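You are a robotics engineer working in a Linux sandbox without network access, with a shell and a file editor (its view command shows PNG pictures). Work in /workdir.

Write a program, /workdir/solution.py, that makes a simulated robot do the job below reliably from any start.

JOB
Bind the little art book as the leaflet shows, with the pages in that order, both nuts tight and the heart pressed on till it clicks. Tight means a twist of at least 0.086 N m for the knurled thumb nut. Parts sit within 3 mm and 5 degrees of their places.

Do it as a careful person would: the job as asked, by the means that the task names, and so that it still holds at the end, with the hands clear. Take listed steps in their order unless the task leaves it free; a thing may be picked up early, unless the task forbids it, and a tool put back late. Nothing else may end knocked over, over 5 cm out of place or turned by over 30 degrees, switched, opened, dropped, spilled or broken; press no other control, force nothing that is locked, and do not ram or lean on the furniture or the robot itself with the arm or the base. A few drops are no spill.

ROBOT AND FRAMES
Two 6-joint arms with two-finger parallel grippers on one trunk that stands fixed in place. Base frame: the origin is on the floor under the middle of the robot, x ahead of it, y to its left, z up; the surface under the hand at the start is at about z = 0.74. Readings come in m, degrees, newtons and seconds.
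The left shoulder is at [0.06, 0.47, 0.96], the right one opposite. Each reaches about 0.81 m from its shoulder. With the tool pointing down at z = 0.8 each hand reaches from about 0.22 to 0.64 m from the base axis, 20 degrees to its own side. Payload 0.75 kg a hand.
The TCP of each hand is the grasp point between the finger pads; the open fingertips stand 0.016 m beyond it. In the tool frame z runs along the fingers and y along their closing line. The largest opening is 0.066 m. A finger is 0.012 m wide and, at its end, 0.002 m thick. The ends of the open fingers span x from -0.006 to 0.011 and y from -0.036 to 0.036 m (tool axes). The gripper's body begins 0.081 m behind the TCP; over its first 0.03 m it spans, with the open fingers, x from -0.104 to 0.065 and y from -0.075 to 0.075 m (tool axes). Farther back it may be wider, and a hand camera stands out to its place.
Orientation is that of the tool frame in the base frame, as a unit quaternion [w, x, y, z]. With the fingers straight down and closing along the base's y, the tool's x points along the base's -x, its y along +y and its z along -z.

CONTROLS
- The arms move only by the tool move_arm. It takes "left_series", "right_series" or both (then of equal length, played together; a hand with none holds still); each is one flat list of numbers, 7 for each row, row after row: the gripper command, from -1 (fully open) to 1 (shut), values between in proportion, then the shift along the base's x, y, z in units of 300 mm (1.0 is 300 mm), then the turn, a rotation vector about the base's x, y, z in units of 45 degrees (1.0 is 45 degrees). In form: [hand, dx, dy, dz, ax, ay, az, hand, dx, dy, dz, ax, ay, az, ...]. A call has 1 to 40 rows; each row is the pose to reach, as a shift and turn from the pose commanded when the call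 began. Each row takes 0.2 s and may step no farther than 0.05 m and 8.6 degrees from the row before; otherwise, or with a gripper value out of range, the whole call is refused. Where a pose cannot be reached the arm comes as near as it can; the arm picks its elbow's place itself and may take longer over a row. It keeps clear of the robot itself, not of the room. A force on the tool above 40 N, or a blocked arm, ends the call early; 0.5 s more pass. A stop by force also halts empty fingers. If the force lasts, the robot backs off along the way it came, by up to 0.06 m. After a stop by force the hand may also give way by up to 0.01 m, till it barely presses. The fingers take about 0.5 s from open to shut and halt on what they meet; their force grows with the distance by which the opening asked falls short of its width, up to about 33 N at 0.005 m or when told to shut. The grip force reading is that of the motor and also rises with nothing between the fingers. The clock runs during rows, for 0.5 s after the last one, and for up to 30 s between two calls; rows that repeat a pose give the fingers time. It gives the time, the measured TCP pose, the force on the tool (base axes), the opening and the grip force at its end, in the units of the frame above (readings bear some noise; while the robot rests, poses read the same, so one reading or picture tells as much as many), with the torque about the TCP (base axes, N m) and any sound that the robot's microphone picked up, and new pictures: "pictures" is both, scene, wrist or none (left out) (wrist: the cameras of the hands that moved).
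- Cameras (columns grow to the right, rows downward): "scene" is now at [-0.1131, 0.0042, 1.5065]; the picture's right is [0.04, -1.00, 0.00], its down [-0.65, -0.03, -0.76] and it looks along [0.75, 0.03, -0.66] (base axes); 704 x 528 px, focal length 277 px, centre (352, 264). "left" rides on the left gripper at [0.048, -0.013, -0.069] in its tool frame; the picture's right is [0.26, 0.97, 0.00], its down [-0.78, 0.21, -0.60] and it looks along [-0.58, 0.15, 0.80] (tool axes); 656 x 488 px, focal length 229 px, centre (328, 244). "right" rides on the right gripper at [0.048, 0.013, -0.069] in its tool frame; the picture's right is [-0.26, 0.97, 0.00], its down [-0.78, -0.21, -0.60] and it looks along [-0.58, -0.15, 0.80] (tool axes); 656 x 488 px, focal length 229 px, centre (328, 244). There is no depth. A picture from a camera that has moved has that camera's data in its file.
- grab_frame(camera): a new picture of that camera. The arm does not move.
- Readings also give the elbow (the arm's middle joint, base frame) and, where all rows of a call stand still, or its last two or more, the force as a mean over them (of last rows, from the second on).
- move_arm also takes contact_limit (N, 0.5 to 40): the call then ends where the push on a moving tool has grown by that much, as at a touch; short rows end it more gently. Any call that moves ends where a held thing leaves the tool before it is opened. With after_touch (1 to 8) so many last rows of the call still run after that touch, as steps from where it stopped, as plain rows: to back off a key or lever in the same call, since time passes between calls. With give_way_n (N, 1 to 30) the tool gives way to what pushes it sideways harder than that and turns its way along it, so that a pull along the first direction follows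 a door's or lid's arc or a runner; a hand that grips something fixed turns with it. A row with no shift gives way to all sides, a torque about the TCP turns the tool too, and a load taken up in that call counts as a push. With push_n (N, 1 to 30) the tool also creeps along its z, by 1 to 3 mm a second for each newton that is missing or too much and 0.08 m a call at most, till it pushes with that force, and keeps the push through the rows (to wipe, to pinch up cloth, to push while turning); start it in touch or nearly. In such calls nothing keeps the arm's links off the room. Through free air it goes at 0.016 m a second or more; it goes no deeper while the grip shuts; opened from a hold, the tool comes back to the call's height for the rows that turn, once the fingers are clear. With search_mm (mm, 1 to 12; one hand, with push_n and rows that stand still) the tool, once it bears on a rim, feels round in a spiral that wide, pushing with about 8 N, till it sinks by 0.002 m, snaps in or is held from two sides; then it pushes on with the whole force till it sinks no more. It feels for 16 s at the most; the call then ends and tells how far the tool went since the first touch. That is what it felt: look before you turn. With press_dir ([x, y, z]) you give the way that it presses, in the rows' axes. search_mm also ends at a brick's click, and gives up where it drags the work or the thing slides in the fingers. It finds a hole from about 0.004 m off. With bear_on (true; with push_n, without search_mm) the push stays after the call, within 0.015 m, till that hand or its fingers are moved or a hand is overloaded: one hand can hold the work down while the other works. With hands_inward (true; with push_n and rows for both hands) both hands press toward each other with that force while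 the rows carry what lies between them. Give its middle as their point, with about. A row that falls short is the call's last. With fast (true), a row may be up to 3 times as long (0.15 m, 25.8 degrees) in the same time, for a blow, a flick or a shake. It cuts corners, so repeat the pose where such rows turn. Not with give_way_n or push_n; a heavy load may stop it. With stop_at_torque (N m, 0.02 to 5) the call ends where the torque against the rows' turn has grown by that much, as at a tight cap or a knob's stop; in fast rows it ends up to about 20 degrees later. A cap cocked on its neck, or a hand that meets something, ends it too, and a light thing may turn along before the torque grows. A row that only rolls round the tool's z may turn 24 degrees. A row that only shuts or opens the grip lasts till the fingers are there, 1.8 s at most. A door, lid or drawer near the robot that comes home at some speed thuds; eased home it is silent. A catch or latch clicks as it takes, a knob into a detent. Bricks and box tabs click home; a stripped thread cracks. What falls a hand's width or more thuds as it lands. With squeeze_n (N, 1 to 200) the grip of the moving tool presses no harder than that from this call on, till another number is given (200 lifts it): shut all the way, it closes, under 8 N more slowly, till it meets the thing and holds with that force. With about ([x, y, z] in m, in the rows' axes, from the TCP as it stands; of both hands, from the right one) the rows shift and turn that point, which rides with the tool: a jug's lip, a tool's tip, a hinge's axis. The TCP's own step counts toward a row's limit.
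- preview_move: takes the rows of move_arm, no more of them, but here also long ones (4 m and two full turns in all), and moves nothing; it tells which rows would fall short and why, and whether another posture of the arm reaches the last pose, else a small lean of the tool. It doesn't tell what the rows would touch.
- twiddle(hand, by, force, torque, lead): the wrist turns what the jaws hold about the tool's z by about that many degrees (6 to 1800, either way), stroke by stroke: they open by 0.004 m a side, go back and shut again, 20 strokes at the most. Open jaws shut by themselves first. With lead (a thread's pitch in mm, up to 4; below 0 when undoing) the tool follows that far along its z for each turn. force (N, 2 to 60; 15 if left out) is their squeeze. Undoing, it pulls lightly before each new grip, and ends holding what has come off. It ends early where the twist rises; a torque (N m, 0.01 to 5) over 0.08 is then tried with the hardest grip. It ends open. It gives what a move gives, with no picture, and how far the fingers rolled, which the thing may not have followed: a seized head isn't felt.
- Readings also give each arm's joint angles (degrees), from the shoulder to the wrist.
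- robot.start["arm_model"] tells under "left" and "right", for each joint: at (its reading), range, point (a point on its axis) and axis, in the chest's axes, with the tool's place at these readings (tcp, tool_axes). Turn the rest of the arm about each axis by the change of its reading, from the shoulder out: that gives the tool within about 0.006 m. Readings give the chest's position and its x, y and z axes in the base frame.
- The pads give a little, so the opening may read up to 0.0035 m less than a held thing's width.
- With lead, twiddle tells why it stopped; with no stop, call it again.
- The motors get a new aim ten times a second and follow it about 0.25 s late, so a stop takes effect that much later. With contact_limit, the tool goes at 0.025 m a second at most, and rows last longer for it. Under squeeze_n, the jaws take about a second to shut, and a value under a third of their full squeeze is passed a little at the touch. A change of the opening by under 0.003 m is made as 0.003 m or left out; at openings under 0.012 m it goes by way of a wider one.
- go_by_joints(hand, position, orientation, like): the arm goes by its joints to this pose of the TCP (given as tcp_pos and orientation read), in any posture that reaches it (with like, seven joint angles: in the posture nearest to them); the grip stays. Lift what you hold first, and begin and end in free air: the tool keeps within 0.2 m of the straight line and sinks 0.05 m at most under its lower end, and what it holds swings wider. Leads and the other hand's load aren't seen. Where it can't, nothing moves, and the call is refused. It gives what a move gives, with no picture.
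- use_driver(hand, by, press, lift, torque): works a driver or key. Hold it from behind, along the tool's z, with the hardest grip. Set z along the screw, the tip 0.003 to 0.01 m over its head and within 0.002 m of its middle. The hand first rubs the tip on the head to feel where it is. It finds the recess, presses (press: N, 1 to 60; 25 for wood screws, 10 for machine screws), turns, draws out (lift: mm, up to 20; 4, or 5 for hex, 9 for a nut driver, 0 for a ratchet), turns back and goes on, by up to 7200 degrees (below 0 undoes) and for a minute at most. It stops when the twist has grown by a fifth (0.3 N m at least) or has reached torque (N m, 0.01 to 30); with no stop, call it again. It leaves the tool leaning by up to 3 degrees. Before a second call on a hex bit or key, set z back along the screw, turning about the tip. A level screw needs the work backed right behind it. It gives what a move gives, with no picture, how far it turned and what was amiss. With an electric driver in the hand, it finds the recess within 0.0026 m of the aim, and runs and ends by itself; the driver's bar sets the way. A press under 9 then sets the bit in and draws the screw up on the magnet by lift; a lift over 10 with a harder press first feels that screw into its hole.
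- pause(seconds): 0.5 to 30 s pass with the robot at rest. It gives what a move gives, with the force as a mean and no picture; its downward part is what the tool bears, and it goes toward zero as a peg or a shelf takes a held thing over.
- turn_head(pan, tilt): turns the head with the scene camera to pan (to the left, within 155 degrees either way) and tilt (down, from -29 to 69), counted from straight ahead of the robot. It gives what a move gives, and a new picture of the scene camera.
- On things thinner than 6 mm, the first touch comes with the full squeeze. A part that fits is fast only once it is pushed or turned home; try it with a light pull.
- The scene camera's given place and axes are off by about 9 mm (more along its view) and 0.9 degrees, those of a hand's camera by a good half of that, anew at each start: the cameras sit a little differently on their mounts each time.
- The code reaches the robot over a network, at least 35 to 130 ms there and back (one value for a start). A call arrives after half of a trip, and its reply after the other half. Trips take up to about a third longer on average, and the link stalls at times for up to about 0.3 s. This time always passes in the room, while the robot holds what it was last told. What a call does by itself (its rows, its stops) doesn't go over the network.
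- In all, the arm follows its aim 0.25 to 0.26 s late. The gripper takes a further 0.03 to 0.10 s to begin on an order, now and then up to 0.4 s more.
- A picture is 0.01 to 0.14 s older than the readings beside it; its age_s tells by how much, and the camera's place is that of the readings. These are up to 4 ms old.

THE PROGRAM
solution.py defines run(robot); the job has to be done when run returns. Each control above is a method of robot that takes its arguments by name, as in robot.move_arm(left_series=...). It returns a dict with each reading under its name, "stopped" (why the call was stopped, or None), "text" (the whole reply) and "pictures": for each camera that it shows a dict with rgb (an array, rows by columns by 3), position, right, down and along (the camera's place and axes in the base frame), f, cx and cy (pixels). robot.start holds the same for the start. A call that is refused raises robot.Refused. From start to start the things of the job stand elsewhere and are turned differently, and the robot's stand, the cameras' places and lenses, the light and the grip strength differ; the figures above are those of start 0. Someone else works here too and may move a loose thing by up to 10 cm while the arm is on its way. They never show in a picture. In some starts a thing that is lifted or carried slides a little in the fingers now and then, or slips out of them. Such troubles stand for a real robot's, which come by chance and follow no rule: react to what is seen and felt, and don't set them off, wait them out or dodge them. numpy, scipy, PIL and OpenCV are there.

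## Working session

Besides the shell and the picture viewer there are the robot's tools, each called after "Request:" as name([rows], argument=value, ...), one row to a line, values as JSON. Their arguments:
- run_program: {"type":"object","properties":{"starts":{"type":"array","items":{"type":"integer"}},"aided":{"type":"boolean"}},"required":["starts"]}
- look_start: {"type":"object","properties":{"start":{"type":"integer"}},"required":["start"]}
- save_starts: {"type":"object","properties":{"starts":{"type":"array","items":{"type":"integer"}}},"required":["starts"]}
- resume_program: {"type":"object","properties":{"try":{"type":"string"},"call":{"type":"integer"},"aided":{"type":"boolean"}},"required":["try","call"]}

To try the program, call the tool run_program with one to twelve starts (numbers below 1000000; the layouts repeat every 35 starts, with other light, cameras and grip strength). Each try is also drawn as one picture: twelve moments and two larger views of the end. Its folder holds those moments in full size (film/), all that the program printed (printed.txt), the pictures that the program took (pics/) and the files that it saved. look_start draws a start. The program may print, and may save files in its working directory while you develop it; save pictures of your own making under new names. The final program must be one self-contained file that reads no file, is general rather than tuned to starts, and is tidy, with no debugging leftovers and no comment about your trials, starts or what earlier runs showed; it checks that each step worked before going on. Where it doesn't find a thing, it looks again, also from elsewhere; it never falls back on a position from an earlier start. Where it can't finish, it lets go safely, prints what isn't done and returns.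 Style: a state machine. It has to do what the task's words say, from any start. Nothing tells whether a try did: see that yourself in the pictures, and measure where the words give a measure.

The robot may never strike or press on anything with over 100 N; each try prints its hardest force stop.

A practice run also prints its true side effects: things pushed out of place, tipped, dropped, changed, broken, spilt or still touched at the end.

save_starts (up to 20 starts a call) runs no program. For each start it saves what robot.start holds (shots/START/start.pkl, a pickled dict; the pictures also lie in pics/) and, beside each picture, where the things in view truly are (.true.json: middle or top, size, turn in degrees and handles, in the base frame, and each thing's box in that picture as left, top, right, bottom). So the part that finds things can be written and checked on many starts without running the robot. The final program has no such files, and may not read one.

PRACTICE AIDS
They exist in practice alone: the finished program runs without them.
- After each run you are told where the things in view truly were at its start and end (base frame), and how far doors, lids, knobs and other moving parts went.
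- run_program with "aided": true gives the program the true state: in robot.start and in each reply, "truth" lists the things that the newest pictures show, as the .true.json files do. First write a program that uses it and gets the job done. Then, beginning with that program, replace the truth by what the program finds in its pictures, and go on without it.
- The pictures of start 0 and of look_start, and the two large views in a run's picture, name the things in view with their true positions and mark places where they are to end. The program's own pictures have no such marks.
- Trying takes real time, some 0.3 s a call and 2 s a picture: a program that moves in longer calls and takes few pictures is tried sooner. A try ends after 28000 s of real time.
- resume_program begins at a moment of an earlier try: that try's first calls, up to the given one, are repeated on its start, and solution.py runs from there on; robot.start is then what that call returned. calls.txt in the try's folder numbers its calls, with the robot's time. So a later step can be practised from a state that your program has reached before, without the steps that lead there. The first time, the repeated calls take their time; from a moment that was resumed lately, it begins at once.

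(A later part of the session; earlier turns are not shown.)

```bash
cd /workdir; cat src/a_core.py src/b_parts.py
```

```text
"""Bind the art book: stack pages, spacers and front cover on the posts, screw on the nuts, press on the heart."""

import contextlib
import functools
import itertools
from dataclasses import dataclass, replace
from enum import Enum, auto

import cv2
import numpy as np
from scipy.ndimage import gaussian_filter1d, map_coordinates
from scipy.spatial.transform import Rotation

np.set_printoptions(linewidth=200, suppress=True)  #DEV
MM = 0.001
DEG = np.pi / 180


def log(*a):  #DEV
    with open("notes.txt", "a") as f:  #DEV
        print(*[np.round(x, 2) if isinstance(x, (np.ndarray, float, np.floating)) else x for x in a], file=f)  #DEV


class Setback(Exception):
    """A step has not worked; the state machine decides how to go on."""


# ---------------------------------------------------------------------------------------------
# Poses, as 4 x 4 matrices
# ---------------------------------------------------------------------------------------------

def shift(x=0.0, y=0.0, z=0.0):
    pose = np.eye(4)
    pose[:3, 3] = x, y, z
    return pose


def turn(axis, angle):
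    i, j = {"x": (1, 2), "y": (2, 0), "z": (0, 1)}[axis]
    pose = np.eye(4)
    pose[i, i] = pose[j, j] = np.cos(angle)
    pose[j, i], pose[i, j] = np.sin(angle), -np.sin(angle)
    return pose


def rigid(position, rotation):
    pose = shift(*position)
    pose[:3, :3] = rotation
    return pose


def nudge(step):
    """The pose for a shift (step[:3]) and a rotation vector (step[3:])."""
    return rigid(step[:3], cv2.Rodrigues(np.array(step[3:], float))[0])


def inverse(pose):
    return rigid(-pose[:3, 3] @ pose[:3, :3], pose[:3, :3].T)


def apply(pose, points):
    return np.asarray(points) @ pose[:3, :3].T + pose[:3, 3]


def gap(start, end):
    """Shift and rotation vector from one pose to another, in the axes that both are given in."""
    rotation = Rotation.from_matrix(end[:3, :3] @ start[:3, :3].T)
    return np.r_[end[:3, 3] - start[:3, 3], rotation.as_rotvec()]


def moved(pose, step):
    """The pose after a step as gap gives it."""
    return rigid(pose[:3, 3] + step[:3], nudge(step)[:3, :3] @ pose[:3, :3])


def level(x, y, z, yaw):
    return shift(x, y, z) @ turn("z", yaw)


def yaw_of(pose):
    return np.arctan2(pose[1, 0], pose[0, 0])


def levelled(pose):
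    return level(*pose[:3, 3], yaw_of(pose))


def wrap(angle):
    return (angle + np.pi) % (2 * np.pi) - np.pi


def distance(a, b):
    """Distance of two poses as seen from above."""
    return np.hypot(*(a[:2, 3] - b[:2, 3]))


def pointing(yaw, lean=0.0):
    """A tool that points down. At yaw 0 its camera is on the robot's side; a lean about the
    closing line takes the wrist toward the camera's side."""
    return turn("z", yaw) @ turn("y", np.pi - lean)


# ---------------------------------------------------------------------------------------------
# The arms
# ---------------------------------------------------------------------------------------------

UPPER_ARM = np.array([0.06, 0.0, 0.3])
FOREARM, HAND = 0.3, 0.1998
WRIST_REACH = 0.595
FULL_OPENING, ROLL_RANGE = 0.066, 158 * DEG
FINGERTIP, PAD_WIDTH = np.array([3.4, 0.0, 16.3]) * MM, 13 * MM
LINK_MASSES = 0.8, 0.7, 0.9
# A joint trails its aim by sag + sense * friction; both grow with the joint's load (deg, deg / N m).
SAG = np.array([[0, -0.146, 0.457, 0.016, 0, 0], [0, -0.139, -0.3, -0.67, -0.24, 0]]) * DEG
COMPLIANCE = np.array([1.2, 0.22, 0.27, 1.0, 0.35, 7.0]) * DEG
FRICTION = np.array([[0.18, 0.104, 0.2, 0.05, 0.05, 0.3], [0, 0.081, 0.053, 0.34, 0.39, 0]]) * DEG


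def pose_read(reply, side):
    w, x, y, z = reply[side + "_orientation"]
    return rigid(reply[side + "_tcp_pos"], Rotation.from_quat([x, y, z, w]).as_matrix())


def camera_given(picture):
    axes = np.array([picture["right"], picture["down"], picture["along"]]).T
    return rigid(picture["position"], Rotation.from_matrix(axes).as_matrix())


class Arm:
    """One arm: its kinematics, the flaws of its readings, and moves that make up for friction."""

    # The flaws are what the readings do not show: joint zeros, the shoulder's pose, the camera's mount.
    spread = np.r_[[3 * DEG] * 6, [6 * MM] * 3, [0.5 * DEG] * 3, [5 * MM] * 3, [0.5 * DEG] * 3]

    def __init__(self, robot, side):
        self.robot, self.side = robot, side
        self.sign = 1 if side == "left" else -1
        model = robot.start["arm_model"][side]
        self.shoulder = np.round(np.add(robot.start["chest position"], model["point"][1]), 3)
        self.limits = np.delete(model["range"], 2, axis=0).T * DEG
        self.mount = rigid(
            np.array([47.8, -12.7 * self.sign, -69.4]) * MM,
            Rotation.from_matrix([[0.2559 * self.sign, -0.7756, -0.5772],
                                  [0.9667, 0.2053 * self.sign, 0.1528 * self.sign],
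                                  [0.0, -0.5969, 0.8022]]).as_matrix())
        self.flaws = np.zeros(18)
        self.grip, self.clicked = -1.0, False
        self.bias, self.pictures = np.zeros(3), 0
        self.extra_lag = {1: np.zeros(6), -1: np.zeros(6)}
        self.note(robot.start)
        self.lose_aim()

    # Kinematics

    def chain(self, q):
        """The frames of the six joints for the ideal arm; the last one is the tool's."""
        base = shift(*self.shoulder) @ turn("z", -self.sign * q[0])
        upper = base @ turn("y", q[1])
        elbow = upper @ shift(*UPPER_ARM) @ turn("y", q[2])
        fore = elbow @ shift(z=FOREARM) @ turn("z", -self.sign * q[3])
        wrist = fore @ turn("y", q[4])
        return base, upper, elbow, fore, wrist, wrist @ shift(z=HAND) @ turn("z", -self.sign * q[5])

    def ideal_joints(self, tool):
        wrist = tool[:3, 3] - HAND * tool[:3, 2] - self.shoulder
        span, upper = np.linalg.norm(wrist), np.linalg.norm(UPPER_ARM)
        kink = np.arctan2(UPPER_ARM[0], UPPER_ARM[2])
        bend = np.arccos(np.clip((span**2 - upper**2 - FOREARM**2) / (2 * upper * FOREARM), -1, 1))
        pan = np.arctan2(wrist[1], wrist[0])
        lift = (np.arccos(wrist[2] / span) - kink
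                - np.arctan2(FOREARM * np.sin(bend), upper + FOREARM * np.cos(bend)))
        rest = (turn("z", pan) @ turn("y", lift + bend + kink))[:3, :3].T @ tool[:3, :3]
        return np.array([-self.sign * pan, lift, bend + kink,
                         -self.sign * np.arctan2(rest[1, 2], rest[0, 2]),
                         np.arccos(np.clip(rest[2, 2], -1, 1)),
                         -self.sign * np.arctan2(rest[2, 1], -rest[2, 0])])

    def footing(self, flaws):
        return shift(*self.shoulder) @ nudge(flaws[6:12]) @ shift(*-self.shoulder)

    def tool_at(self, q, flaws=None):
        """Where the tool truly is when the joints read q."""
        flaws = self.flaws if flaws is None else flaws
        return self.footing(flaws) @ self.chain(q + flaws[:6])[-1]

    def camera_in_tool(self):
        return moved(self.mount, self.flaws[12:])

    def camera_at(self, q, flaws):
        return self.tool_at(q, flaws) @ moved(self.mount, flaws[12:])

    def joints_for(self, tool):
        """The joint readings that truly put the tool there."""
        return self.ideal_joints(inverse(self.footing(self.flaws)) @ tool) - self.flaws[:6]

    def spare(self, tool):
        """How much reach is left at that pose; negative where the arm cannot get there."""
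        q = self.joints_for(tool)
        margins = np.minimum(q - self.limits[0], self.limits[1] - q)
        if np.delete(margins, 1).min() < 4 * DEG:
            return -1.0
        wrist = apply(inverse(self.footing(self.flaws)) @ tool, [0, 0, -HAND])
        return min(WRIST_REACH - np.linalg.norm(wrist - self.shoulder),
                   WRIST_REACH - np.linalg.norm(self.chain(q)[3][:3, 3] - self.shoulder) + 6 * MM,
                   0.3 * (margins[1] - 0.7 * DEG), 0.2 * (q[4] - 9 * DEG))

    def outward(self, tool):
        """The level direction from the shoulder to the wrist."""
        way = (apply(tool, [0, 0, -HAND]) - self.shoulder) * [1, 1, 0]
        return way / np.linalg.norm(way)

    def drawn_in(self, tool):
        """That pose, moved toward the shoulder if it lies a little out of reach."""
        return shift(*self.outward(tool) * 1.3 * np.clip(self.spare(tool), -0.1, 0)) @ tool

    @property
    def tool(self):
        return self.tool_at(self.joints)

    def torques(self, frames, point, weight):
        """What a weight at a point does about each joint's axis."""
        axes = [frame[:3, 1] if k in (1, 2, 4) else -self.sign * frame[:3, 2] for k, frame in enumerate(frames)]
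        return (axes * np.cross(point - np.array(frames)[:, :3, 3], [0, 0, -weight])).sum(1)

    def lag(self, q, sense):
        """How far each joint's aim has to lie beyond q while the joint runs in that sense."""
        frames = self.chain(q)
        _, shoulder, elbow, wrist, *_ = (frame[:3, 3] for frame in frames)
        centres = (shoulder + elbow) / 2, (elbow + wrist) / 2, apply(frames[4], [0, 0, 0.08])
        load = sum(self.torques(frames, centre, 9.81 * mass) * (np.arange(6) < joints)
                   for mass, centre, joints in zip(LINK_MASSES, centres, (2, 3, 5)))
        extra = ((1 + sense) * self.extra_lag[1] + (1 - sense) * self.extra_lag[-1]) / 2
        return SAG[0] + SAG[1] * load + sense * (FRICTION[0] + FRICTION[1] * abs(load)) + extra

    # Moves

    def note(self, reply):
        """Take in a reply. Joint angles and tool pose are both rounded, so they are fitted together."""
        self.reply = reply
        q = np.delete(reply[self.side + "_joint angles"], 2) * DEG
        here, rounding = self.chain(q)[-1], np.array([0.1 * MM] * 3 + [0.115 * DEG] * 3)
        slopes = np.array([gap(here, self.chain(q + 1e-4 * unit)[-1]) / 1e-4 / rounding for unit in np.eye(6)]).T
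        miss = gap(here, shift(*self.bias) @ pose_read(reply, self.side)) / rounding
        self.joints = q + np.linalg.solve(slopes.T @ slopes + np.eye(6) / (0.1 * DEG) ** 2, slopes.T @ miss)
        self.opening = reply[self.side + "_grip_width"]
        self.force = np.array(reply[self.side + "_force"])  #DEV
        self.clicked |= any(sound in reply["text"] for sound in ("click", "snap"))
        if [l for l in reply["text"].split("\n") if "heard" in l]:  #DEV
            log("  SOUND", [l for l in reply["text"].split("\n") if not l.startswith(("left", "right", "chest", "head", "t:"))], [k for k in reply if not k.startswith(("left", "right"))])  #DEV
        return reply

    def photograph(self):
        """Take a picture. The camera's place in it shows by how much the tool's reading is biased."""
        picture = self.robot.grab_frame(camera=self.side)["pictures"][self.side]
        self.pictures += 1
        bias = gap(pose_read(self.reply, self.side), camera_given(picture) @ inverse(self.mount))[:3]
        self.bias += (np.clip(bias, -2 * MM, 2 * MM) - self.bias) / self.pictures
        return picture

    def lose_aim(self):
        """Rows count from the motors' last aim. After a stop it can only be estimated."""
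        self.sense, self.preload, self.aim_known = np.zeros(6), 0.0, False
        self.aim = self.chain(self.joints + self.lag(self.joints, self.sense))[-1]

    def take_aim(self):
        """Give the arm an absolute aim at its present place, so that later rows have a known origin."""
        self.lose_aim()
        self.aim_known = True
        x, y, z, w = Rotation.from_matrix(self.aim[:3, :3]).as_quat().tolist()
        self.note(self.robot.go_by_joints(hand=self.side, position=self.aim[:3, 3].tolist(), orientation=[w, x, y, z]))

    def play(self, aims, **options):
        """Play aims (poses of the ideal arm) as rows. Returns whether they ran without a stop on torque."""
        for first in range(0, len(aims), 40):
            rows = []
            for aim in aims[first:first + 40]:
                step = gap(self.aim, aim) / ([0.3] * 3 + [45 * DEG] * 3)
                rows += [float(self.grip), *np.round(step, 7).tolist()]
            self.note(self.robot.move_arm(**{self.side + "_series": rows}, **options))
            self.aim = aim
            stopped = self.reply["stopped"] or "out of reach" in self.reply["text"] and "out of reach"
            if stopped:
                log("   STOPPED", stopped, [line for line in self.reply["text"].split("\n") if "reach" in line])  #DEV
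                self.lose_aim()
                if "torque grew" in stopped:
                    return False
                raise Setback("a move was cut short: " + stopped)
        return True

    def line(self, start, end, shares):
        """Poses on the straight way between two others; the tool turns as the joints take it."""
        first, last = self.joints_for(start), self.joints_for(end)
        return [rigid(start[:3, 3] + share * (end - start)[:3, 3], self.tool_at(first + share * (last - first))[:3, :3])
                for share in shares]

    def glide(self, *goals, speed=0.12):
        """Take the tool along straight lines through true poses; good to a millimetre or two."""
        aims, here, self.preload = [self.aim], self.tool, 0.0
        q = start = last = self.joints
        for goal in goals:
            way, change = (goal - here)[:3, 3], self.joints_for(goal) - self.joints_for(here)
            rows = int(max(np.linalg.norm(way) / (0.2 * speed), abs(change).max() / (6 * DEG))) + 2
            for pose in self.line(here, goal, (1 - np.cos(np.linspace(0, np.pi, rows + 1)[1:])) / 2):
                q = self.joints_for(pose)
                running = abs(q - last) > 0.05 * DEG
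                self.sense, last = np.where(running, np.sign(q - last), self.sense), np.where(running, q, last)
                origin = aims[-1]
                step = gap(origin, self.chain(q + self.lag(q, self.sense))[-1])
                pieces = int(max(np.linalg.norm(step[:3]) / 0.045, np.linalg.norm(step[3:]) / (8 * DEG))) + 1
                aims += [moved(origin, step * (k + 1) / pieces) for k in range(pieces)]
            here = goal
        self.play(aims[1:])
        miss = np.clip(q - self.joints, -0.4 * DEG, 0.4 * DEG) * (abs(q - start) > 0.5 * DEG)
        for sense, extra in self.extra_lag.items():
            extra += 0.15 * miss * (self.sense == sense)

    def rise(self, height):
        self.glide(self.drawn_in(shift(z=height) @ self.tool), speed=0.07)

    def creep(self, step):
        """Shift the aim without turning it. The motors follow that far more finely than a turn,
        provided that the joints already run in that sense."""
        ideal = self.chain(self.joints)[-1]
        probes = [self.ideal_joints(shift(*unit * MM) @ ideal) for unit in np.eye(3)]
        slopes = np.array([self.tool_at(q)[:3, 3] - self.tool[:3, 3] for q in probes]).T / MM
        before = self.joints
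        self.play([shift(*np.linalg.solve(slopes, step)) @ self.aim])
        self.sense = np.where(abs(self.joints - before) > 0.15 * DEG, np.sign(self.joints - before), self.sense)

    def approach(self, tool):
        """Axes (outward, sideways, up) for coming down to a pose, and how steep the way has to be
        for the shoulder and the forearm's roll to run as they will in a descent after it."""
        outward = self.outward(tool)
        axes = np.array([outward, np.cross([0, 0, 1], outward), [0, 0, 1]])
        above = shift(*np.array([2, 0, 20]) * MM @ axes) @ tool
        out, side, up = (self.joints_for(above) - self.joints_for(shift(*-axis * MM) @ above) for axis in axes)
        axes[1] *= 1 if side[3] * up[3] > 0 else -1
        return axes, np.clip(1.3 * out[1] / max(-up[1], 1e-5), 1.5, 30)

    def home_in(self, goal, held, tolerance, tries=6):
        """Bring the frame `held` (given in the tool) onto goal. It comes down from one side, so that
        no joint has to reverse on the way or in a descent after it. Returns the sideways miss."""
        tool = goal @ inverse(held)
        axes, steepness = self.approach(tool)
        slant = np.array([min(1, 4 / steepness), 0.8, min(4, steepness)]) * MM
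        for left in reversed(range(tries)):
            self.glide(*(shift(*(lead * slant + [0, 0, rise * MM]) @ axes) @ tool for lead, rise in ((6.5, 11), (3, 7))),
                       speed=0.06)
            if left and abs(gap(self.tool @ held, goal)[5]) > tolerance / (50 * MM):
                continue
            for lead, rise in (1.5, 4.5), (0.7, 2.5), (0.35, 1), *[(0.25, -0.25 * min(4, steepness))] * 2:
                miss = axes @ gap(self.tool @ held, goal)[:3]
                step = np.minimum(miss + lead * slant + [0, 0, rise * MM], 0)
                step[0] = max(step[0], step[2] / steepness)
                log("      home", lead, miss * 1000)  #DEV
                if step[2] < -0.6 * MM:
                    self.creep(step @ axes)
            miss = np.hypot(*gap(self.tool @ held, goal)[:2])
            log("    homed", self.side, round(steepness, 1), axes @ gap(self.tool @ held, goal)[:3] * 1000, gap(self.tool @ held, goal)[3:] / DEG)  #DEV
            if miss < tolerance:
                break
        return miss

    def sink(self, depth, stride=5 * MM):
        """Go straight down by depth, or till something bears the hand. Returns what is left of the way."""
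        goal = self.tool[2, 3] - depth
        while (left := self.tool[2, 3] - goal) > 0.5 * MM and self.preload < 3 * MM:
            step = min(left, stride)
            self.creep([0, 0, -step])
            self.preload = max(0.0, self.preload + step - left + self.tool[2, 3] - goal)
        return self.tool[2, 3] - goal

    def ease(self):
        """Take back a push, so that the hand stays where it is when it lets go."""
        if self.preload > 1.5 * MM:
            self.creep([0, 0, self.preload])
        self.preload = 0.0

    def wiggle(self, angle):
        """Roll the wrist to and fro, all else staying as it is."""
        height = self.tool[2, 3]
        self.play([self.aim @ turn("z", share * angle) for share in (1, 1, 0, -1, -1, 0, 1, 1, 0, -1, -1, 0)])
        self.preload = min(2 * MM, max(0.0, self.preload + self.tool[2, 3] - height))

    def bear_down(self, force, depth=0.0):
        """Push straight down with about that force on what the tool rests on, or will within depth."""
        q = self.joints_for(shift(z=-depth) @ self.tool)
        frames = self.chain(q + self.flaws[:6])
        self.sense, self.preload = np.zeros(6), 0.0
        q += self.lag(q, self.sense) + COMPLIANCE * self.torques(frames, frames[-1][:3, 3], force)
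        step = gap(self.aim, self.chain(q)[-1])
        rows = int(np.linalg.norm(step[:3]) / (3 * MM)) + 1
        self.play([moved(self.aim, step * (k + 1) / rows) for k in range(rows)])

    @property
    def twist(self):
        """The torque against screwing in, with the wrist's own friction."""
        return -np.dot(self.reply[self.side + "_ft_torque"], pose_read(self.reply, self.side)[:3, 2])

    def wound_back(self, tool):
        """That pose with the wrist rolled back as far as it goes, ready to screw something in."""
        return tool @ turn("z", self.sign * self.joints_for(tool)[5] - ROLL_RANGE)

    @property
    def roll_left(self):
        return ROLL_RANGE + self.sign * self.joints[5]

    def roll(self, angle, step, **options):
        """Roll the wrist as for screwing in. Returns whether it ran without a stop on torque."""
        rolls = np.linspace(0, angle, int(angle / step) + 2)[1:]
        return self.play([self.aim @ turn("z", roll) for roll in rolls], **options)

    def set_opening(self, opening):
        self.grip = float(np.clip(1 - 2 * opening / FULL_OPENING, -1, 1))
        self.play([self.aim] * 2)

    def squeeze(self, force):
        self.grip = 1.0
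        self.play([self.aim] * 2, squeeze_n=force)

    def grips(self, width):
        return self.grip == 1 and -4 * MM < self.opening - width < 2.5 * MM

    def release(self):
        self.set_opening(self.opening + 14 * MM)
# ---------------------------------------------------------------------------------------------
# The parts
# ---------------------------------------------------------------------------------------------

TABLE_TOP, MAT_TOP, RAIL_TOP = 0.74, 0.746, 0.753
POSTS = np.array([[-36.0, 0.0, 0.0], [36.0, 0.0, 0.0]]) * MM
PAGE_ORDER = "blue", "purple", "pink", "orange", "yellow", "green", "red"

# Colours and their shades as multiples of the mat's grey, and how much their brightness varies.
PALETTE = {
    "blue": (0.78, 1.27, 1.92, 0.3), "purple": (1.04, 0.62, 1.36, 0.3), "pink": (2.22, 1.13, 1.59, 0.3),
    "orange": (2.01, 1.11, 0.48, 0.3), "yellow": (2.2, 1.89, 0.61, 0.25), "green": (0.74, 1.3, 0.68, 0.3),
    "red": (1.74, 0.53, 0.48, 0.3), "white": (2.15, 2.08, 1.93, 0.25), "dark": (0.55, 0.55, 0.56, 0.2),
    "crimson": (1.8, 0.4, 0.78, 0.3), "deep crimson": (0.65, 0.1, 0.24, 0.35), "pale pink": (1.95, 1.45, 1.65, 0.25),
    "brass": (1.3, 0.97, 0.29, 0.3), "dull brass": (0.48, 0.34, 0.07, 0.4), "bright brass": (2.4, 2.2, 1.2, 0.12),
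    "umber": (0.2, 0.13, 0.04, 0.3),
    "mat": (1.0, 1.0, 1.0, 0.2), "wood": (1.62, 1.33, 0.93, 0.25), "black": (0.2, 0.2, 0.2, 0.3),
}
GREYS = ("white",), ("dark",)


def circle(x, radius, corners):
    angles = np.linspace(0, 2 * np.pi, corners, endpoint=False)
    return np.c_[x + radius * np.cos(angles), radius * np.sin(angles)]


class Shape:
    """A flat part, from the outlines of its top face in mm; its frame lies in that face.
    A board is seen by its top face, a chunky part by its whole silhouette."""

    def __init__(self, rim, thickness, holes=(), symmetry=1, chunky=False):
        self.thickness, self.symmetry, self.chunky = thickness * MM, symmetry, chunky
        self.outlines = [np.array(rim) * MM] + [hole[::-1] * MM for hole in holes]
        self.middle = np.r_[(self.outlines[0].min(0) + self.outlines[0].max(0)) / 2, 0]
        self.size = np.ptp(self.outlines[0], axis=0)
        points, tangents = [], []
        for outline in self.outlines:
            for start, side in zip(outline, np.roll(outline, -1, axis=0) - outline):
                count = int(np.linalg.norm(side) / (4.5 * MM)) + 1
                points += [np.r_[start + side * (k + 0.5) / count, 0] for k in range(count)]
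                tangents += [np.r_[side / np.linalg.norm(side), 0]] * count
        self.points, self.tangents = np.array(points), np.array(tangents)

    def contour(self, eye):
        """Points of the outline as seen from eye, their tangents, and the depth of the side face below them."""
        if not self.chunky:
            return self.points, self.tangents, self.thickness
        facing = (np.cross(self.tangents, [0, 0, 1]) * (eye - self.points)).sum(1) > 0
        return self.points - np.outer(facing, [0, 0, self.thickness]), self.tangents, 0.0


class Pins:
    """Upright round pins, with their tips in the plane of the frame."""

    def __init__(self, tips, radius, length):
        self.tips, self.radius, self.length = tips, radius, length

    def contour(self, eye):
        points, tangents = [], []
        for tip in self.tips:
            bearing = np.arctan2(*(tip - eye)[1::-1])
            for angle in np.linspace(-90, 90, 9) * DEG:
                rim = shift(*tip) @ turn("z", bearing + angle) @ shift(self.radius, 0, -0.4 * MM)
                points, tangents = points + [rim[:3, 3]], tangents + [rim[:3, 1]]
                for depth in np.linspace(0, self.length, 5)[1:] if abs(angle) > 89 * DEG else ():
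                    points, tangents = points + [rim[:3, 3] - [0, 0, depth]], tangents + [[0, 0, -np.sign(angle)]]
        return np.array(points), np.array(tangents), 0.0


def rectangle(width):
    """A board's rim. Its origin is between the two holes, with x along the spine and y toward it."""
    return [[-55, 9 - width], [55, 9 - width], [55, 9], [-55, 9]]


def heart_outline():
    t = -np.radians(np.r_[15:165:10, 180, 205:355:10])
    return np.c_[16 * np.sin(t) ** 3, 13 * np.cos(t) - 5 * np.cos(2 * t) - 2 * np.cos(3 * t) - np.cos(4 * t)] * 30 / 32


HOLES = circle(-36, 3.25, 8), circle(36, 3.25, 8)
PAGE = Shape(rectangle(58), 2.5, HOLES)
SPACER = Shape(rectangle(18), 4.0, HOLES, symmetry=2)
FRONT_COVER = Shape(rectangle(58), 4.0)
BACK_COVER = Shape(rectangle(58), 6.0, chunky=True)
NUT = Shape(circle(0, 10.4, 32), 11.5, symmetry=12, chunky=True)
HEART = Shape(heart_outline(), 10.5, chunky=True)
BOARDS = PAGE, SPACER, FRONT_COVER
POST_HEIGHT = 55 * MM
STUD = np.array([0.0, -28.0, 4.0]) * MM
HEART_SEAT = shift(*STUD[:2], HEART.thickness) @ shift(*-HEART.middle)


def lattice(xs, ys, zs):
    return np.array(list(itertools.product(xs, ys, zs)), float) * MM


def ring(x, radius):
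    return np.c_[circle(x, radius, 8), np.zeros(8)] * MM


ORNAMENTS = [lattice((20 * side, 50 * side), (-45, -15), [3]) for side in (-1, 1)]

# What tells a part from its likes: points of it, their colours if not its own, and how well these have to match.
FACE = np.concatenate([ring(x, 5.5) for x in (-36, 0, 36)])
MARKS = {
    PAGE: [(FACE, None, 0.5)],
    SPACER: [(FACE, None, 0.25)],
    FRONT_COVER: [(lattice([*range(-48, -16, 2), *range(17, 49, 2)], (-31, -29, -27), [0]), ("white", "wood"), 0.3),
                  (lattice(range(-48, 49, 8), (-14, -8), [0]), ("dark", "black"), 0.45),
                  (lattice(range(-48, 49, 8), [-43], [0]), ("dark", "black"), 0.45),
                  (lattice((-10, -7, 7, 10), (-30, -26), [0]), ("dark", "black", "crimson"), 0.45)],
    BACK_COVER: [(lattice((-36, 36), [0], range(15, 55, 2)), ("brass",), 0.12),
                 (lattice(range(-48, 49, 8), (-43, -14, -8), [0]), ("dark", "black"), 0.5)],
    NUT: [(lattice((-8, -4, 4, 8), (-6, 6), (-2, -8)), ("brass",), 0.25)],
    HEART: [(lattice((-8, -4, 4, 8), (-2, 2, 6), [0]), None, 0.3)],
}


@dataclass(eq=False)
class Part:
    """A part and where it was last seen; it is lost while that is in doubt."""
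    name: str
    shape: Shape
    colours: tuple
    pose: np.ndarray = None
    lost: bool = True
    on_posts: bool = False

    @property
    def middle(self):
        return apply(self.pose, self.shape.middle)

    def corners(self):
        """The corners of the body in its own frame."""
        return np.array([[x, y, z] for x, y in self.shape.outlines[0] for z in (0, -self.shape.thickness)])

    def underside(self):
        """Points all over the part's bottom face, in its own frame."""
        rim = self.shape.points - self.shape.middle
        return np.concatenate([rim, rim / 2]) + self.shape.middle - [0, 0, self.shape.thickness]
```

```bash
cd /workdir; cat src/c_vision.py src/d_room.py
```

```text
# ---------------------------------------------------------------------------------------------
# Seeing
# ---------------------------------------------------------------------------------------------

# Two convex pieces of a finger in the tool's frame (mm), y counted outward from its pad.
FINGER_PIECES = (
    [[-3, 0, 16.3], [9.8, 0, 16.3], [8.2, 6, 11.2], [-23, 6, -54.5], [5.5, 4, -34.5], [24, 28, -53.5], [-35, 24, -71]],
    [[-11, 5.5, 0], [27, 20, -48], [28.5, 26, -47.5], [29, 8, -50.5], [26.5, 26, -54], [-9, 6, -66], [18, 27, -68.5],
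     [-12, 5, -80], [-38, 40, -98.5]])


def likeness(colours, names):
    """For colours relative to the mat: the odds that they show one of these entries of the palette."""

    def traits(rgb):
        red, green, blue = np.moveaxis(np.log(np.asarray(rgb, np.float32) + 0.15), -1, 0)
        return red - green, blue - green, (red + green + blue) / 3

    seen, odds = traits(colours), {}
    for entry, (*rgb, spread) in PALETTE.items():
        misses = [(a - b) / s for a, b, s in zip(seen, traits(rgb), (0.12, 0.12, spread))]
        odds[entry] = (1 + sum(miss**2 for miss in misses) / 6) ** -4
    return sum(odds[entry] for entry in odds if entry.split()[-1] in names) / (sum(odds.values()) + 0.002)


def presence(colours, names):
    """A measure that rises by about 1 at the edge of a part with these colours. White and dark
    parts differ from the mat in brightness alone; theirs works in light and shade alike."""
    if names not in GREYS:
        return likeness(colours, names)
    if names == ("white",):
        return np.log(np.clip(colours.min(-1), 0.55, 2.5)) / 0.9
    greyness = np.clip(1.6 - 5 * np.ptp(colours, axis=-1) / (colours.max(-1) + 0.15), 0, 1)
    return greyness * np.log(1.15 / np.clip(colours.max(-1), 0.3, 1.15)) / 0.45 - 0.3


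# How far off a guess at a pose may be, along and about the part's axes.
AT_REST = np.array([15 * MM, 15 * MM, 0.3 * MM, 0.002, 0.002, 0.2])
ANYHOW = np.array([10 * MM, 10 * MM, 4 * MM, 0.06, 0.06, 0.2])


class Head:
    """The scene camera; its flaws are a shift and a turn."""

    spread = np.r_[[30 * MM] * 3, [3 * DEG] * 3]

    def __init__(self):
        self.flaws = np.zeros(6)

    @staticmethod
    def camera_at(given, flaws):
        return moved(given, flaws)


class View:
    """A picture, with the head or arm that took it."""

    def __init__(self, picture, bearer):
        self.bearer, self.rgb = bearer, np.ascontiguousarray(picture["rgb"], np.uint8)
        self.focal, self.centre = picture["f"], np.array([picture["cx"], picture["cy"]]) - 0.5
        self.stance = camera_given(picture)
        if isinstance(bearer, Arm):
            self.stance, self.opening = bearer.ideal_joints(self.stance @ inverse(bearer.mount)), bearer.opening
        self.mask_fingers()

    def mask_fingers(self):
        self.clear = np.ones(self.rgb.shape[:2], np.uint8)
        if isinstance(self.bearer, Arm):
            mount = inverse(self.bearer.camera_in_tool())
            for piece, side in itertools.product(FINGER_PIECES, (1, -1)):
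                self.hide(apply(mount, (np.array(piece) * MM + [0, self.opening / 2, 0]) * [1, side, 1]), 5)

    @property
    def camera(self):
        return self.bearer.camera_at(self.stance, self.bearer.flaws)

    def pixels(self, points):
        """Project points that are given in the camera's frame."""
        return self.focal * points[..., :2] / np.maximum(points[..., 2:], 4 * MM) + self.centre

    def hide(self, corners, margin):
        """Mask a convex body, given by its corners in the camera's frame."""
        hull = cv2.convexHull(np.round(self.pixels(corners)).astype(np.int32))
        cv2.fillConvexPoly(self.clear, hull, 0)
        cv2.polylines(self.clear, [hull], True, 0, 2 * margin)

    def shows(self, points):
        """The share of some points in the room that are in clear sight."""
        seen = apply(inverse(self.camera), points)
        grid = np.clip(self.pixels(seen), -99, 9999).astype(np.float32)[None]
        return np.mean(cv2.remap(self.clear, grid, None, cv2.INTER_NEAREST)[0] * (seen[:, 2] > 20 * MM))

    def sample(self, pixels):
        """Colours relative to the mat at a grid of pixels, and whether these are in clear sight."""
        grid = np.clip(pixels, -99, 9999).astype(np.float32)
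        colours = cv2.remap(self.rgb, grid, None, cv2.INTER_CUBIC, borderMode=cv2.BORDER_REPLICATE)
        return colours / self.bearer.grey, cv2.remap(self.clear, grid, None, cv2.INTER_NEAREST) > 0


def mat_grey(views):
    """The colour of the mat in the pictures of one camera: the commonest grey on the table."""
    grid = np.stack(np.meshgrid(np.arange(0.3, 0.66, 0.004), np.arange(-0.3, 0.55, 0.004), MAT_TOP), -1)[:, :, 0]
    greys = []
    for view in views:
        view.bearer.grey = np.ones(3, np.float32)
        colours, clear = view.sample(view.pixels(apply(inverse(view.camera), grid)))
        top = colours.max(-1)
        greys.append(colours[clear & (top - colours.min(-1) < 0.22 * top) & (top > 65) & (top < 165)])
    return np.median(np.concatenate(greys), axis=0)


@dataclass
class Edges:
    """Points of a part, and for each a line in a picture on which it has been seen."""
    view: View
    points: np.ndarray
    pixels: np.ndarray
    normals: np.ndarray
    weights: np.ndarray
    expected: int

    def misses(self, seen):
        """The weighted misses in pixels, for the part at that pose in the camera's frame."""
        return ((self.view.pixels(apply(seen, self.points)) - self.pixels) * self.normals).sum(1) * self.weights


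def find_edges(view, part, pose, reach):
    """Search for a part's outline within reach pixels of where that pose puts it."""
    seen = inverse(view.camera) @ pose
    outline, tangents, depth = part.shape.contour(inverse(seen)[:3, 3])
    points = apply(seen, outline)
    pixels = view.pixels(points)
    along = view.pixels(apply(seen, outline + 0.1 * MM * tangents)) - pixels
    normals = np.c_[-along[:, 1], along[:, 0]] / (np.linalg.norm(along, axis=1, keepdims=True) + 1e-9)
    blur = max(1.2, reach / 5)
    step = blur / 3
    offsets = step * np.arange(-int(reach / step) - 7, int(reach / step) + 8)
    colours, clear = view.sample(pixels[:, None] + offsets[:, None] * normals[:, None])
    leaving = -7.5 * gaussian_filter1d(presence(colours, part.colours), 3, axis=1, order=1)
    contrast = np.linalg.norm(gaussian_filter1d(colours, 1.2, axis=1, order=1), axis=2)
    clear = cv2.erode(clear.astype(np.uint8), np.ones((1, 9), np.uint8))
    score = np.maximum(leaving, 0) * contrast * clear
    rows, best = np.arange(len(points)), 7 + (score * np.exp(-(offsets / reach) ** 2 / 2))[:, 7:-7].argmax(1)
    before, peak, after = (score[rows, best + k] for k in (-1, 0, 1))
    found = (leaving[rows, best] > 0.35) & (np.minimum(before, after) > 0) & (peak > np.maximum(before, after))
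    offset = offsets[best] + step * (after - before) / np.maximum(2 * (2 * peak - before - after), 1e-9)
    # Where a side face shows beside the top face, the edge is less sure.
    flank = ((view.pixels(points - depth * seen[:3, 2]) - pixels) * normals).sum(1)
    weights = 1 / np.hypot(blur / 4, 0.6 * np.maximum(flank, 0))
    in_sight = (clear[:, len(offsets) // 2] > 0) & (points[:, 2] > 20 * MM)
    found &= points[:, 2] > 20 * MM
    return Edges(view, outline[found], (pixels + offset[:, None] * normals)[found], normals[found],
                 weights[found], in_sight.sum())


def adjust(misses, start, spread, rounds):
    """Robust least squares; spread tells how far the values may be from zero."""
    values = np.array(start, float)
    for _ in range(rounds):
        miss = misses(values)
        slopes = np.array([misses(values + 1e-5 * unit) - miss for unit in np.eye(len(values))]).T / 1e-5
        step = np.zeros(len(values))
        for scale in (4.0, 2.0, 2.0):
            trust = 1 / (1 + ((miss + slopes @ step) / scale) ** 2)
            covariance = np.linalg.inv((slopes.T * trust) @ slopes + np.diag(np.asarray(spread) ** -2.0))
            step = -covariance @ (slopes.T @ (trust * miss) + values / np.square(spread))
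        values += step
    return values


def slid(pose, step):
    """A pose after a shift (step[:2]) and a turn (step[2]) in its own plane."""
    return pose @ level(step[0], step[1], 0, step[2])


def calibrate(views, parts, reaches):
    """Fit the flaws of the arms and cameras, and the poses of parts at rest, to all the pictures."""
    bearers = list(dict.fromkeys(view.bearer for view in views))
    cuts = np.cumsum([len(bearer.flaws) for bearer in bearers])
    spread = np.concatenate([bearer.spread for bearer in bearers] + [[20 * MM, 20 * MM, 0.2]] * len(parts))
    for reach in reaches:
        found = {view: [(k, edges) for k, part in enumerate(parts)
                        for edges in [find_edges(view, part, part.pose, reach)] if len(edges.points) > 8]
                 for view in views}
        cameras = {}

        def unpack(values):
            *flaws, steps = np.split(values, cuts)
            return dict(zip(bearers, flaws)), [slid(p.pose, step) for p, step in zip(parts, steps.reshape(-1, 3))]

        def misses(values):
            flaws, poses = unpack(values)
            result = []
            for view, sightings in found.items():
                key = view, flaws[view.bearer].tobytes()
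                if key not in cameras:
                    cameras[key] = inverse(view.bearer.camera_at(view.stance, flaws[view.bearer]))
                result += [edges.misses(cameras[key] @ poses[k]) for k, edges in sightings]
            return np.concatenate(result)

        start = np.concatenate([bearer.flaws for bearer in bearers] + [np.zeros(3 * len(parts))])
        values = adjust(misses, start, spread, rounds=1)
        miss = misses(values)
        flaws, poses = unpack(values)
        for bearer in bearers:
            bearer.flaws = flaws[bearer]
        for part, pose in zip(parts, poses):
            part.pose = pose
        for view in views:
            view.mask_fingers()
    return miss


class Plan:
    """A level patch of the table seen from straight above, pieced together from several views."""

    def __init__(self, views, low, high, z, cell):
        self.low, self.z, self.cell = np.array(low[:2]), z, cell
        xs, ys = (np.arange(a, b, cell) for a, b in zip(low[:2], high[:2]))
        self.grid = np.stack(np.meshgrid(xs, ys, z), -1)[:, :, 0]
        total, weight = np.zeros(self.grid.shape, np.float32), np.zeros(self.grid.shape[:2], np.float32)
        for view in views:
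            camera = view.camera
            points = apply(inverse(camera), self.grid)
            colours, clear = view.sample(view.pixels(points))
            distances = np.linalg.norm(points, axis=2)
            share = clear * (points[..., 2] > 20 * MM) * ((camera[2, 3] - z) / distances**2 / 5) ** 4
            total, weight = total + colours * share[..., None], weight + share
        self.known = weight > 1e-5
        self.colours = (total / np.maximum(weight, 1e-9)[..., None]).astype(np.float32)

    def stamp(self, shape, yaw, radius):
        """The top face of a shape, turned by yaw about its middle, as a picture."""
        picture = np.zeros((2 * radius + 1, 2 * radius + 1), np.uint8)
        outlines = [((outline - shape.middle[:2]) @ turn("z", yaw)[:2, :2].T / self.cell + radius) * 16
                    for outline in shape.outlines]
        return cv2.fillPoly(picture, [np.round(outline).astype(np.int32) for outline in outlines], 1, shift=4)

    def within(self, shape, pose, margin):
        """The cells that lie in the box round a shape."""
        local = apply(inverse(pose), self.grid) - shape.middle
        return (abs(local[..., :2]) < shape.size / 2 + margin).all(-1)

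    def spot(self, part, count, taken, measure):
        """The best places for a part, outside the cells that are taken: where a measure of its
        colour is high inside its outline and low round it."""
        shape, known = part.shape, (self.known & ~taken).astype(np.float32)
        like = measure(self.colours, part.colours).astype(np.float32) * known
        band = max(2, round(5 * MM / self.cell))
        radius = int(np.linalg.norm(shape.size) / 2 / self.cell) + band + 1
        disc = cv2.getStructuringElement(cv2.MORPH_ELLIPSE, (2 * band + 1,) * 2)
        best, best_yaw = np.full(like.shape, -1.0), np.zeros(like.shape)
        for yaw in np.arange(0, 2 * np.pi / shape.symmetry, max(6 * DEG, 3 / radius)):
            face = self.stamp(shape, yaw, radius)
            means, sight = [], 1.0
            for zone, enough in (face - cv2.erode(face, disc, iterations=2), 0.75), (cv2.dilate(face, disc) - face, 0.5):
                kernel = (zone / zone.sum()).astype(np.float32)
                alike, seen = (cv2.filter2D(a, -1, kernel, borderType=cv2.BORDER_CONSTANT) for a in (like, known))
                means.append(alike / np.maximum(seen, 0.05))
                sight = sight * np.minimum(seen / enough, 1) ** 2
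            score = (means[0] - means[1]) * sight
            best, best_yaw = np.maximum(best, score), np.where(score > best, yaw, best_yaw)
        places = []
        for _ in range(count):
            cell = np.unravel_index(best.argmax(), best.shape)
            pose = level(*self.grid[cell], best_yaw[cell]) @ shift(*-shape.middle)
            places.append((best[cell], pose))
            best[self.within(shape, pose, 0.4 * shape.size)] = -1
        return places


def fit(views, part, guess, spread, reaches=(8, 4, 2)):
    """Refine a part's pose; spread tells how far off the guess may be, along and about the part's
    axes. Also gives the number of edge points that agree, and their share of those in sight."""
    cameras, step = [inverse(view.camera) for view in views], np.zeros(6)
    for reach in reaches:
        found = [find_edges(view, part, guess @ nudge(step), reach) for view in views]

        def misses(trial):
            pose = guess @ nudge(trial)
            return np.concatenate([edges.misses(camera @ pose) for edges, camera in zip(found, cameras)])

        step = adjust(misses, step, spread, rounds=2)
    agreeing = np.sum(abs(misses(step)) < 2.5)
    return guess @ nudge(step), agreeing, agreeing / max(1, sum(edges.expected for edges in found))


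def colours_at(views, pose, points):
    """The colours at some points of a part, from all the pictures that show them."""
    samples = [view.sample(view.pixels(apply(inverse(view.camera) @ pose, points))[None]) for view in views]
    return np.concatenate([colours[clear] for colours, clear in samples])


def holes_seen(views, pose):
    """How much the fainter of a board's holes stands out from the face round it."""
    contrasts = []
    for x in -36, 36:
        hole, face = (np.log(colours_at(views, pose, ring(x, radius)) + 0.15) for radius in (1.3, 5.5))
        if len(hole) and len(face):
            contrasts.append(np.linalg.norm(hole - np.median(face, axis=0), axis=1).mean())
    return min(contrasts, default=0.0)


def marks_seen(views, part, pose):
    """How well each of a part's marks shows at that pose, as a multiple of what is needed.
    The first is the one that tells which way round it lies."""
    marks = []
    if part.shape in (PAGE, SPACER):
        marks.append(1.5 + np.cos(yaw_of(pose) - yaw_of(part.pose)) if part.on_posts else holes_seen(views, pose) / 0.35)
    for points, names, needed in MARKS[part.shape]:
        colours = colours_at(views, pose, points)
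        marks.append(likeness(colours, names or part.colours).mean() / needed if len(colours) else 0.0)
    return marks


def right_way_round(views, part, pose):
    """A board's outline fits in two ways; its marks tell which is the true one."""
    turned = pose @ shift(*part.shape.middle) @ turn("z", np.pi) @ shift(*-part.shape.middle)
    two_ways = part.shape in (PAGE, FRONT_COVER, BACK_COVER) or part.on_posts
    return turned if two_ways and marks_seen(views, part, turned)[0] > marks_seen(views, part, pose)[0] else pose


def examine(views, part, guess):
    """The pose of a part that lies near a guess, or None if the pictures do not show it there."""
    middle = apply(guess, part.shape.middle)
    views = sorted((view for view in views if view.shows(middle[None])),
                   key=lambda view: np.linalg.norm(view.camera[:3, 3] - middle))[:6]
    if not views:
        return None
    free = np.array([1, 1, 1, 1, 1, 1e-3 if part.shape is NUT else 1])
    pose = right_way_round(views, part, fit(views, part, guess, AT_REST * free, (14, 8, 5))[0])
    pose, count, share = fit(views, part, pose, ANYHOW * free, (6, 4, 2, 2))
    log("   examine", part.name, len(views), count, share, np.array(marks_seen(views, part, pose)), pose[:3, 3] * 1000, Rotation.from_matrix(pose[:3, :3]).as_euler("xyz") / DEG)  #DEV
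    sure = count >= 12 and share > 0.4 and min(marks_seen(views, part, pose)) > 1
    return pose if sure and pose[2, 3] > TABLE_TOP else None
# ---------------------------------------------------------------------------------------------
# Room to move
# ---------------------------------------------------------------------------------------------

STAND_FRONT, STAND_TOP = 0.168, 0.83
BODY = np.array([[x, y, z] for z in (-75, -110, -160, -220) for x in np.linspace(-110, 70, 16)
                 for y in np.linspace(-80, 80, 15) if z == -75 or abs(y) == 80 or x in (-110, 70)]) * MM


@functools.lru_cache
def hand_points(opening, fineness=8):
    lines = [np.linspace(a, b, fineness) for piece in FINGER_PIECES for a, b in itertools.combinations(piece, 2)]
    finger = np.concatenate(lines) * MM + [0, opening / 2, 0]
    return np.concatenate([finger, finger * [1, -1, 1], BODY])


def keeps_off_stand(arm, tool, opening):
    """The robot will not bring a hand, as it reckons it, close to its own stand."""
    if tool[0, 3] > 0.4:
        return True
    x, _, z = apply(arm.chain(arm.joints_for(tool))[-1], hand_points(opening)).T
    return not np.any((x < STAND_FRONT + 15 * MM) & (z < STAND_TOP + 15 * MM))


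class Relief:
    """The heights of what is on the table, as a grid."""

    cell, low = 1.5 * MM, np.array([0.0, -0.7])

    def __init__(self, other=None):
        self.heights = np.full((700, 1100), TABLE_TOP, np.float32) if other is None else other.heights.copy()

    def cells(self, points):
        return np.clip(np.round((points[..., :2] - self.low) / self.cell), 0, [699, 1099]).astype(np.int32)

    def add(self, corners, margin, z=None):
        """Enter a convex body with a margin round it; it is as high as its highest corner."""
        hull = cv2.convexHull(self.cells(np.asarray(corners))[:, ::-1].copy())
        mask = cv2.fillConvexPoly(np.zeros(self.heights.shape, np.uint8), hull, 1)
        cv2.polylines(mask, [hull], True, 1, max(1, round(2 * margin / self.cell)))
        np.maximum(self.heights, np.max(corners, axis=0)[2] if z is None else z, out=self.heights, where=mask > 0)

    def clearance(self, points):
        rows, columns = self.cells(points).T
        return (points[:, 2] - self.heights[rows, columns]).min()
```

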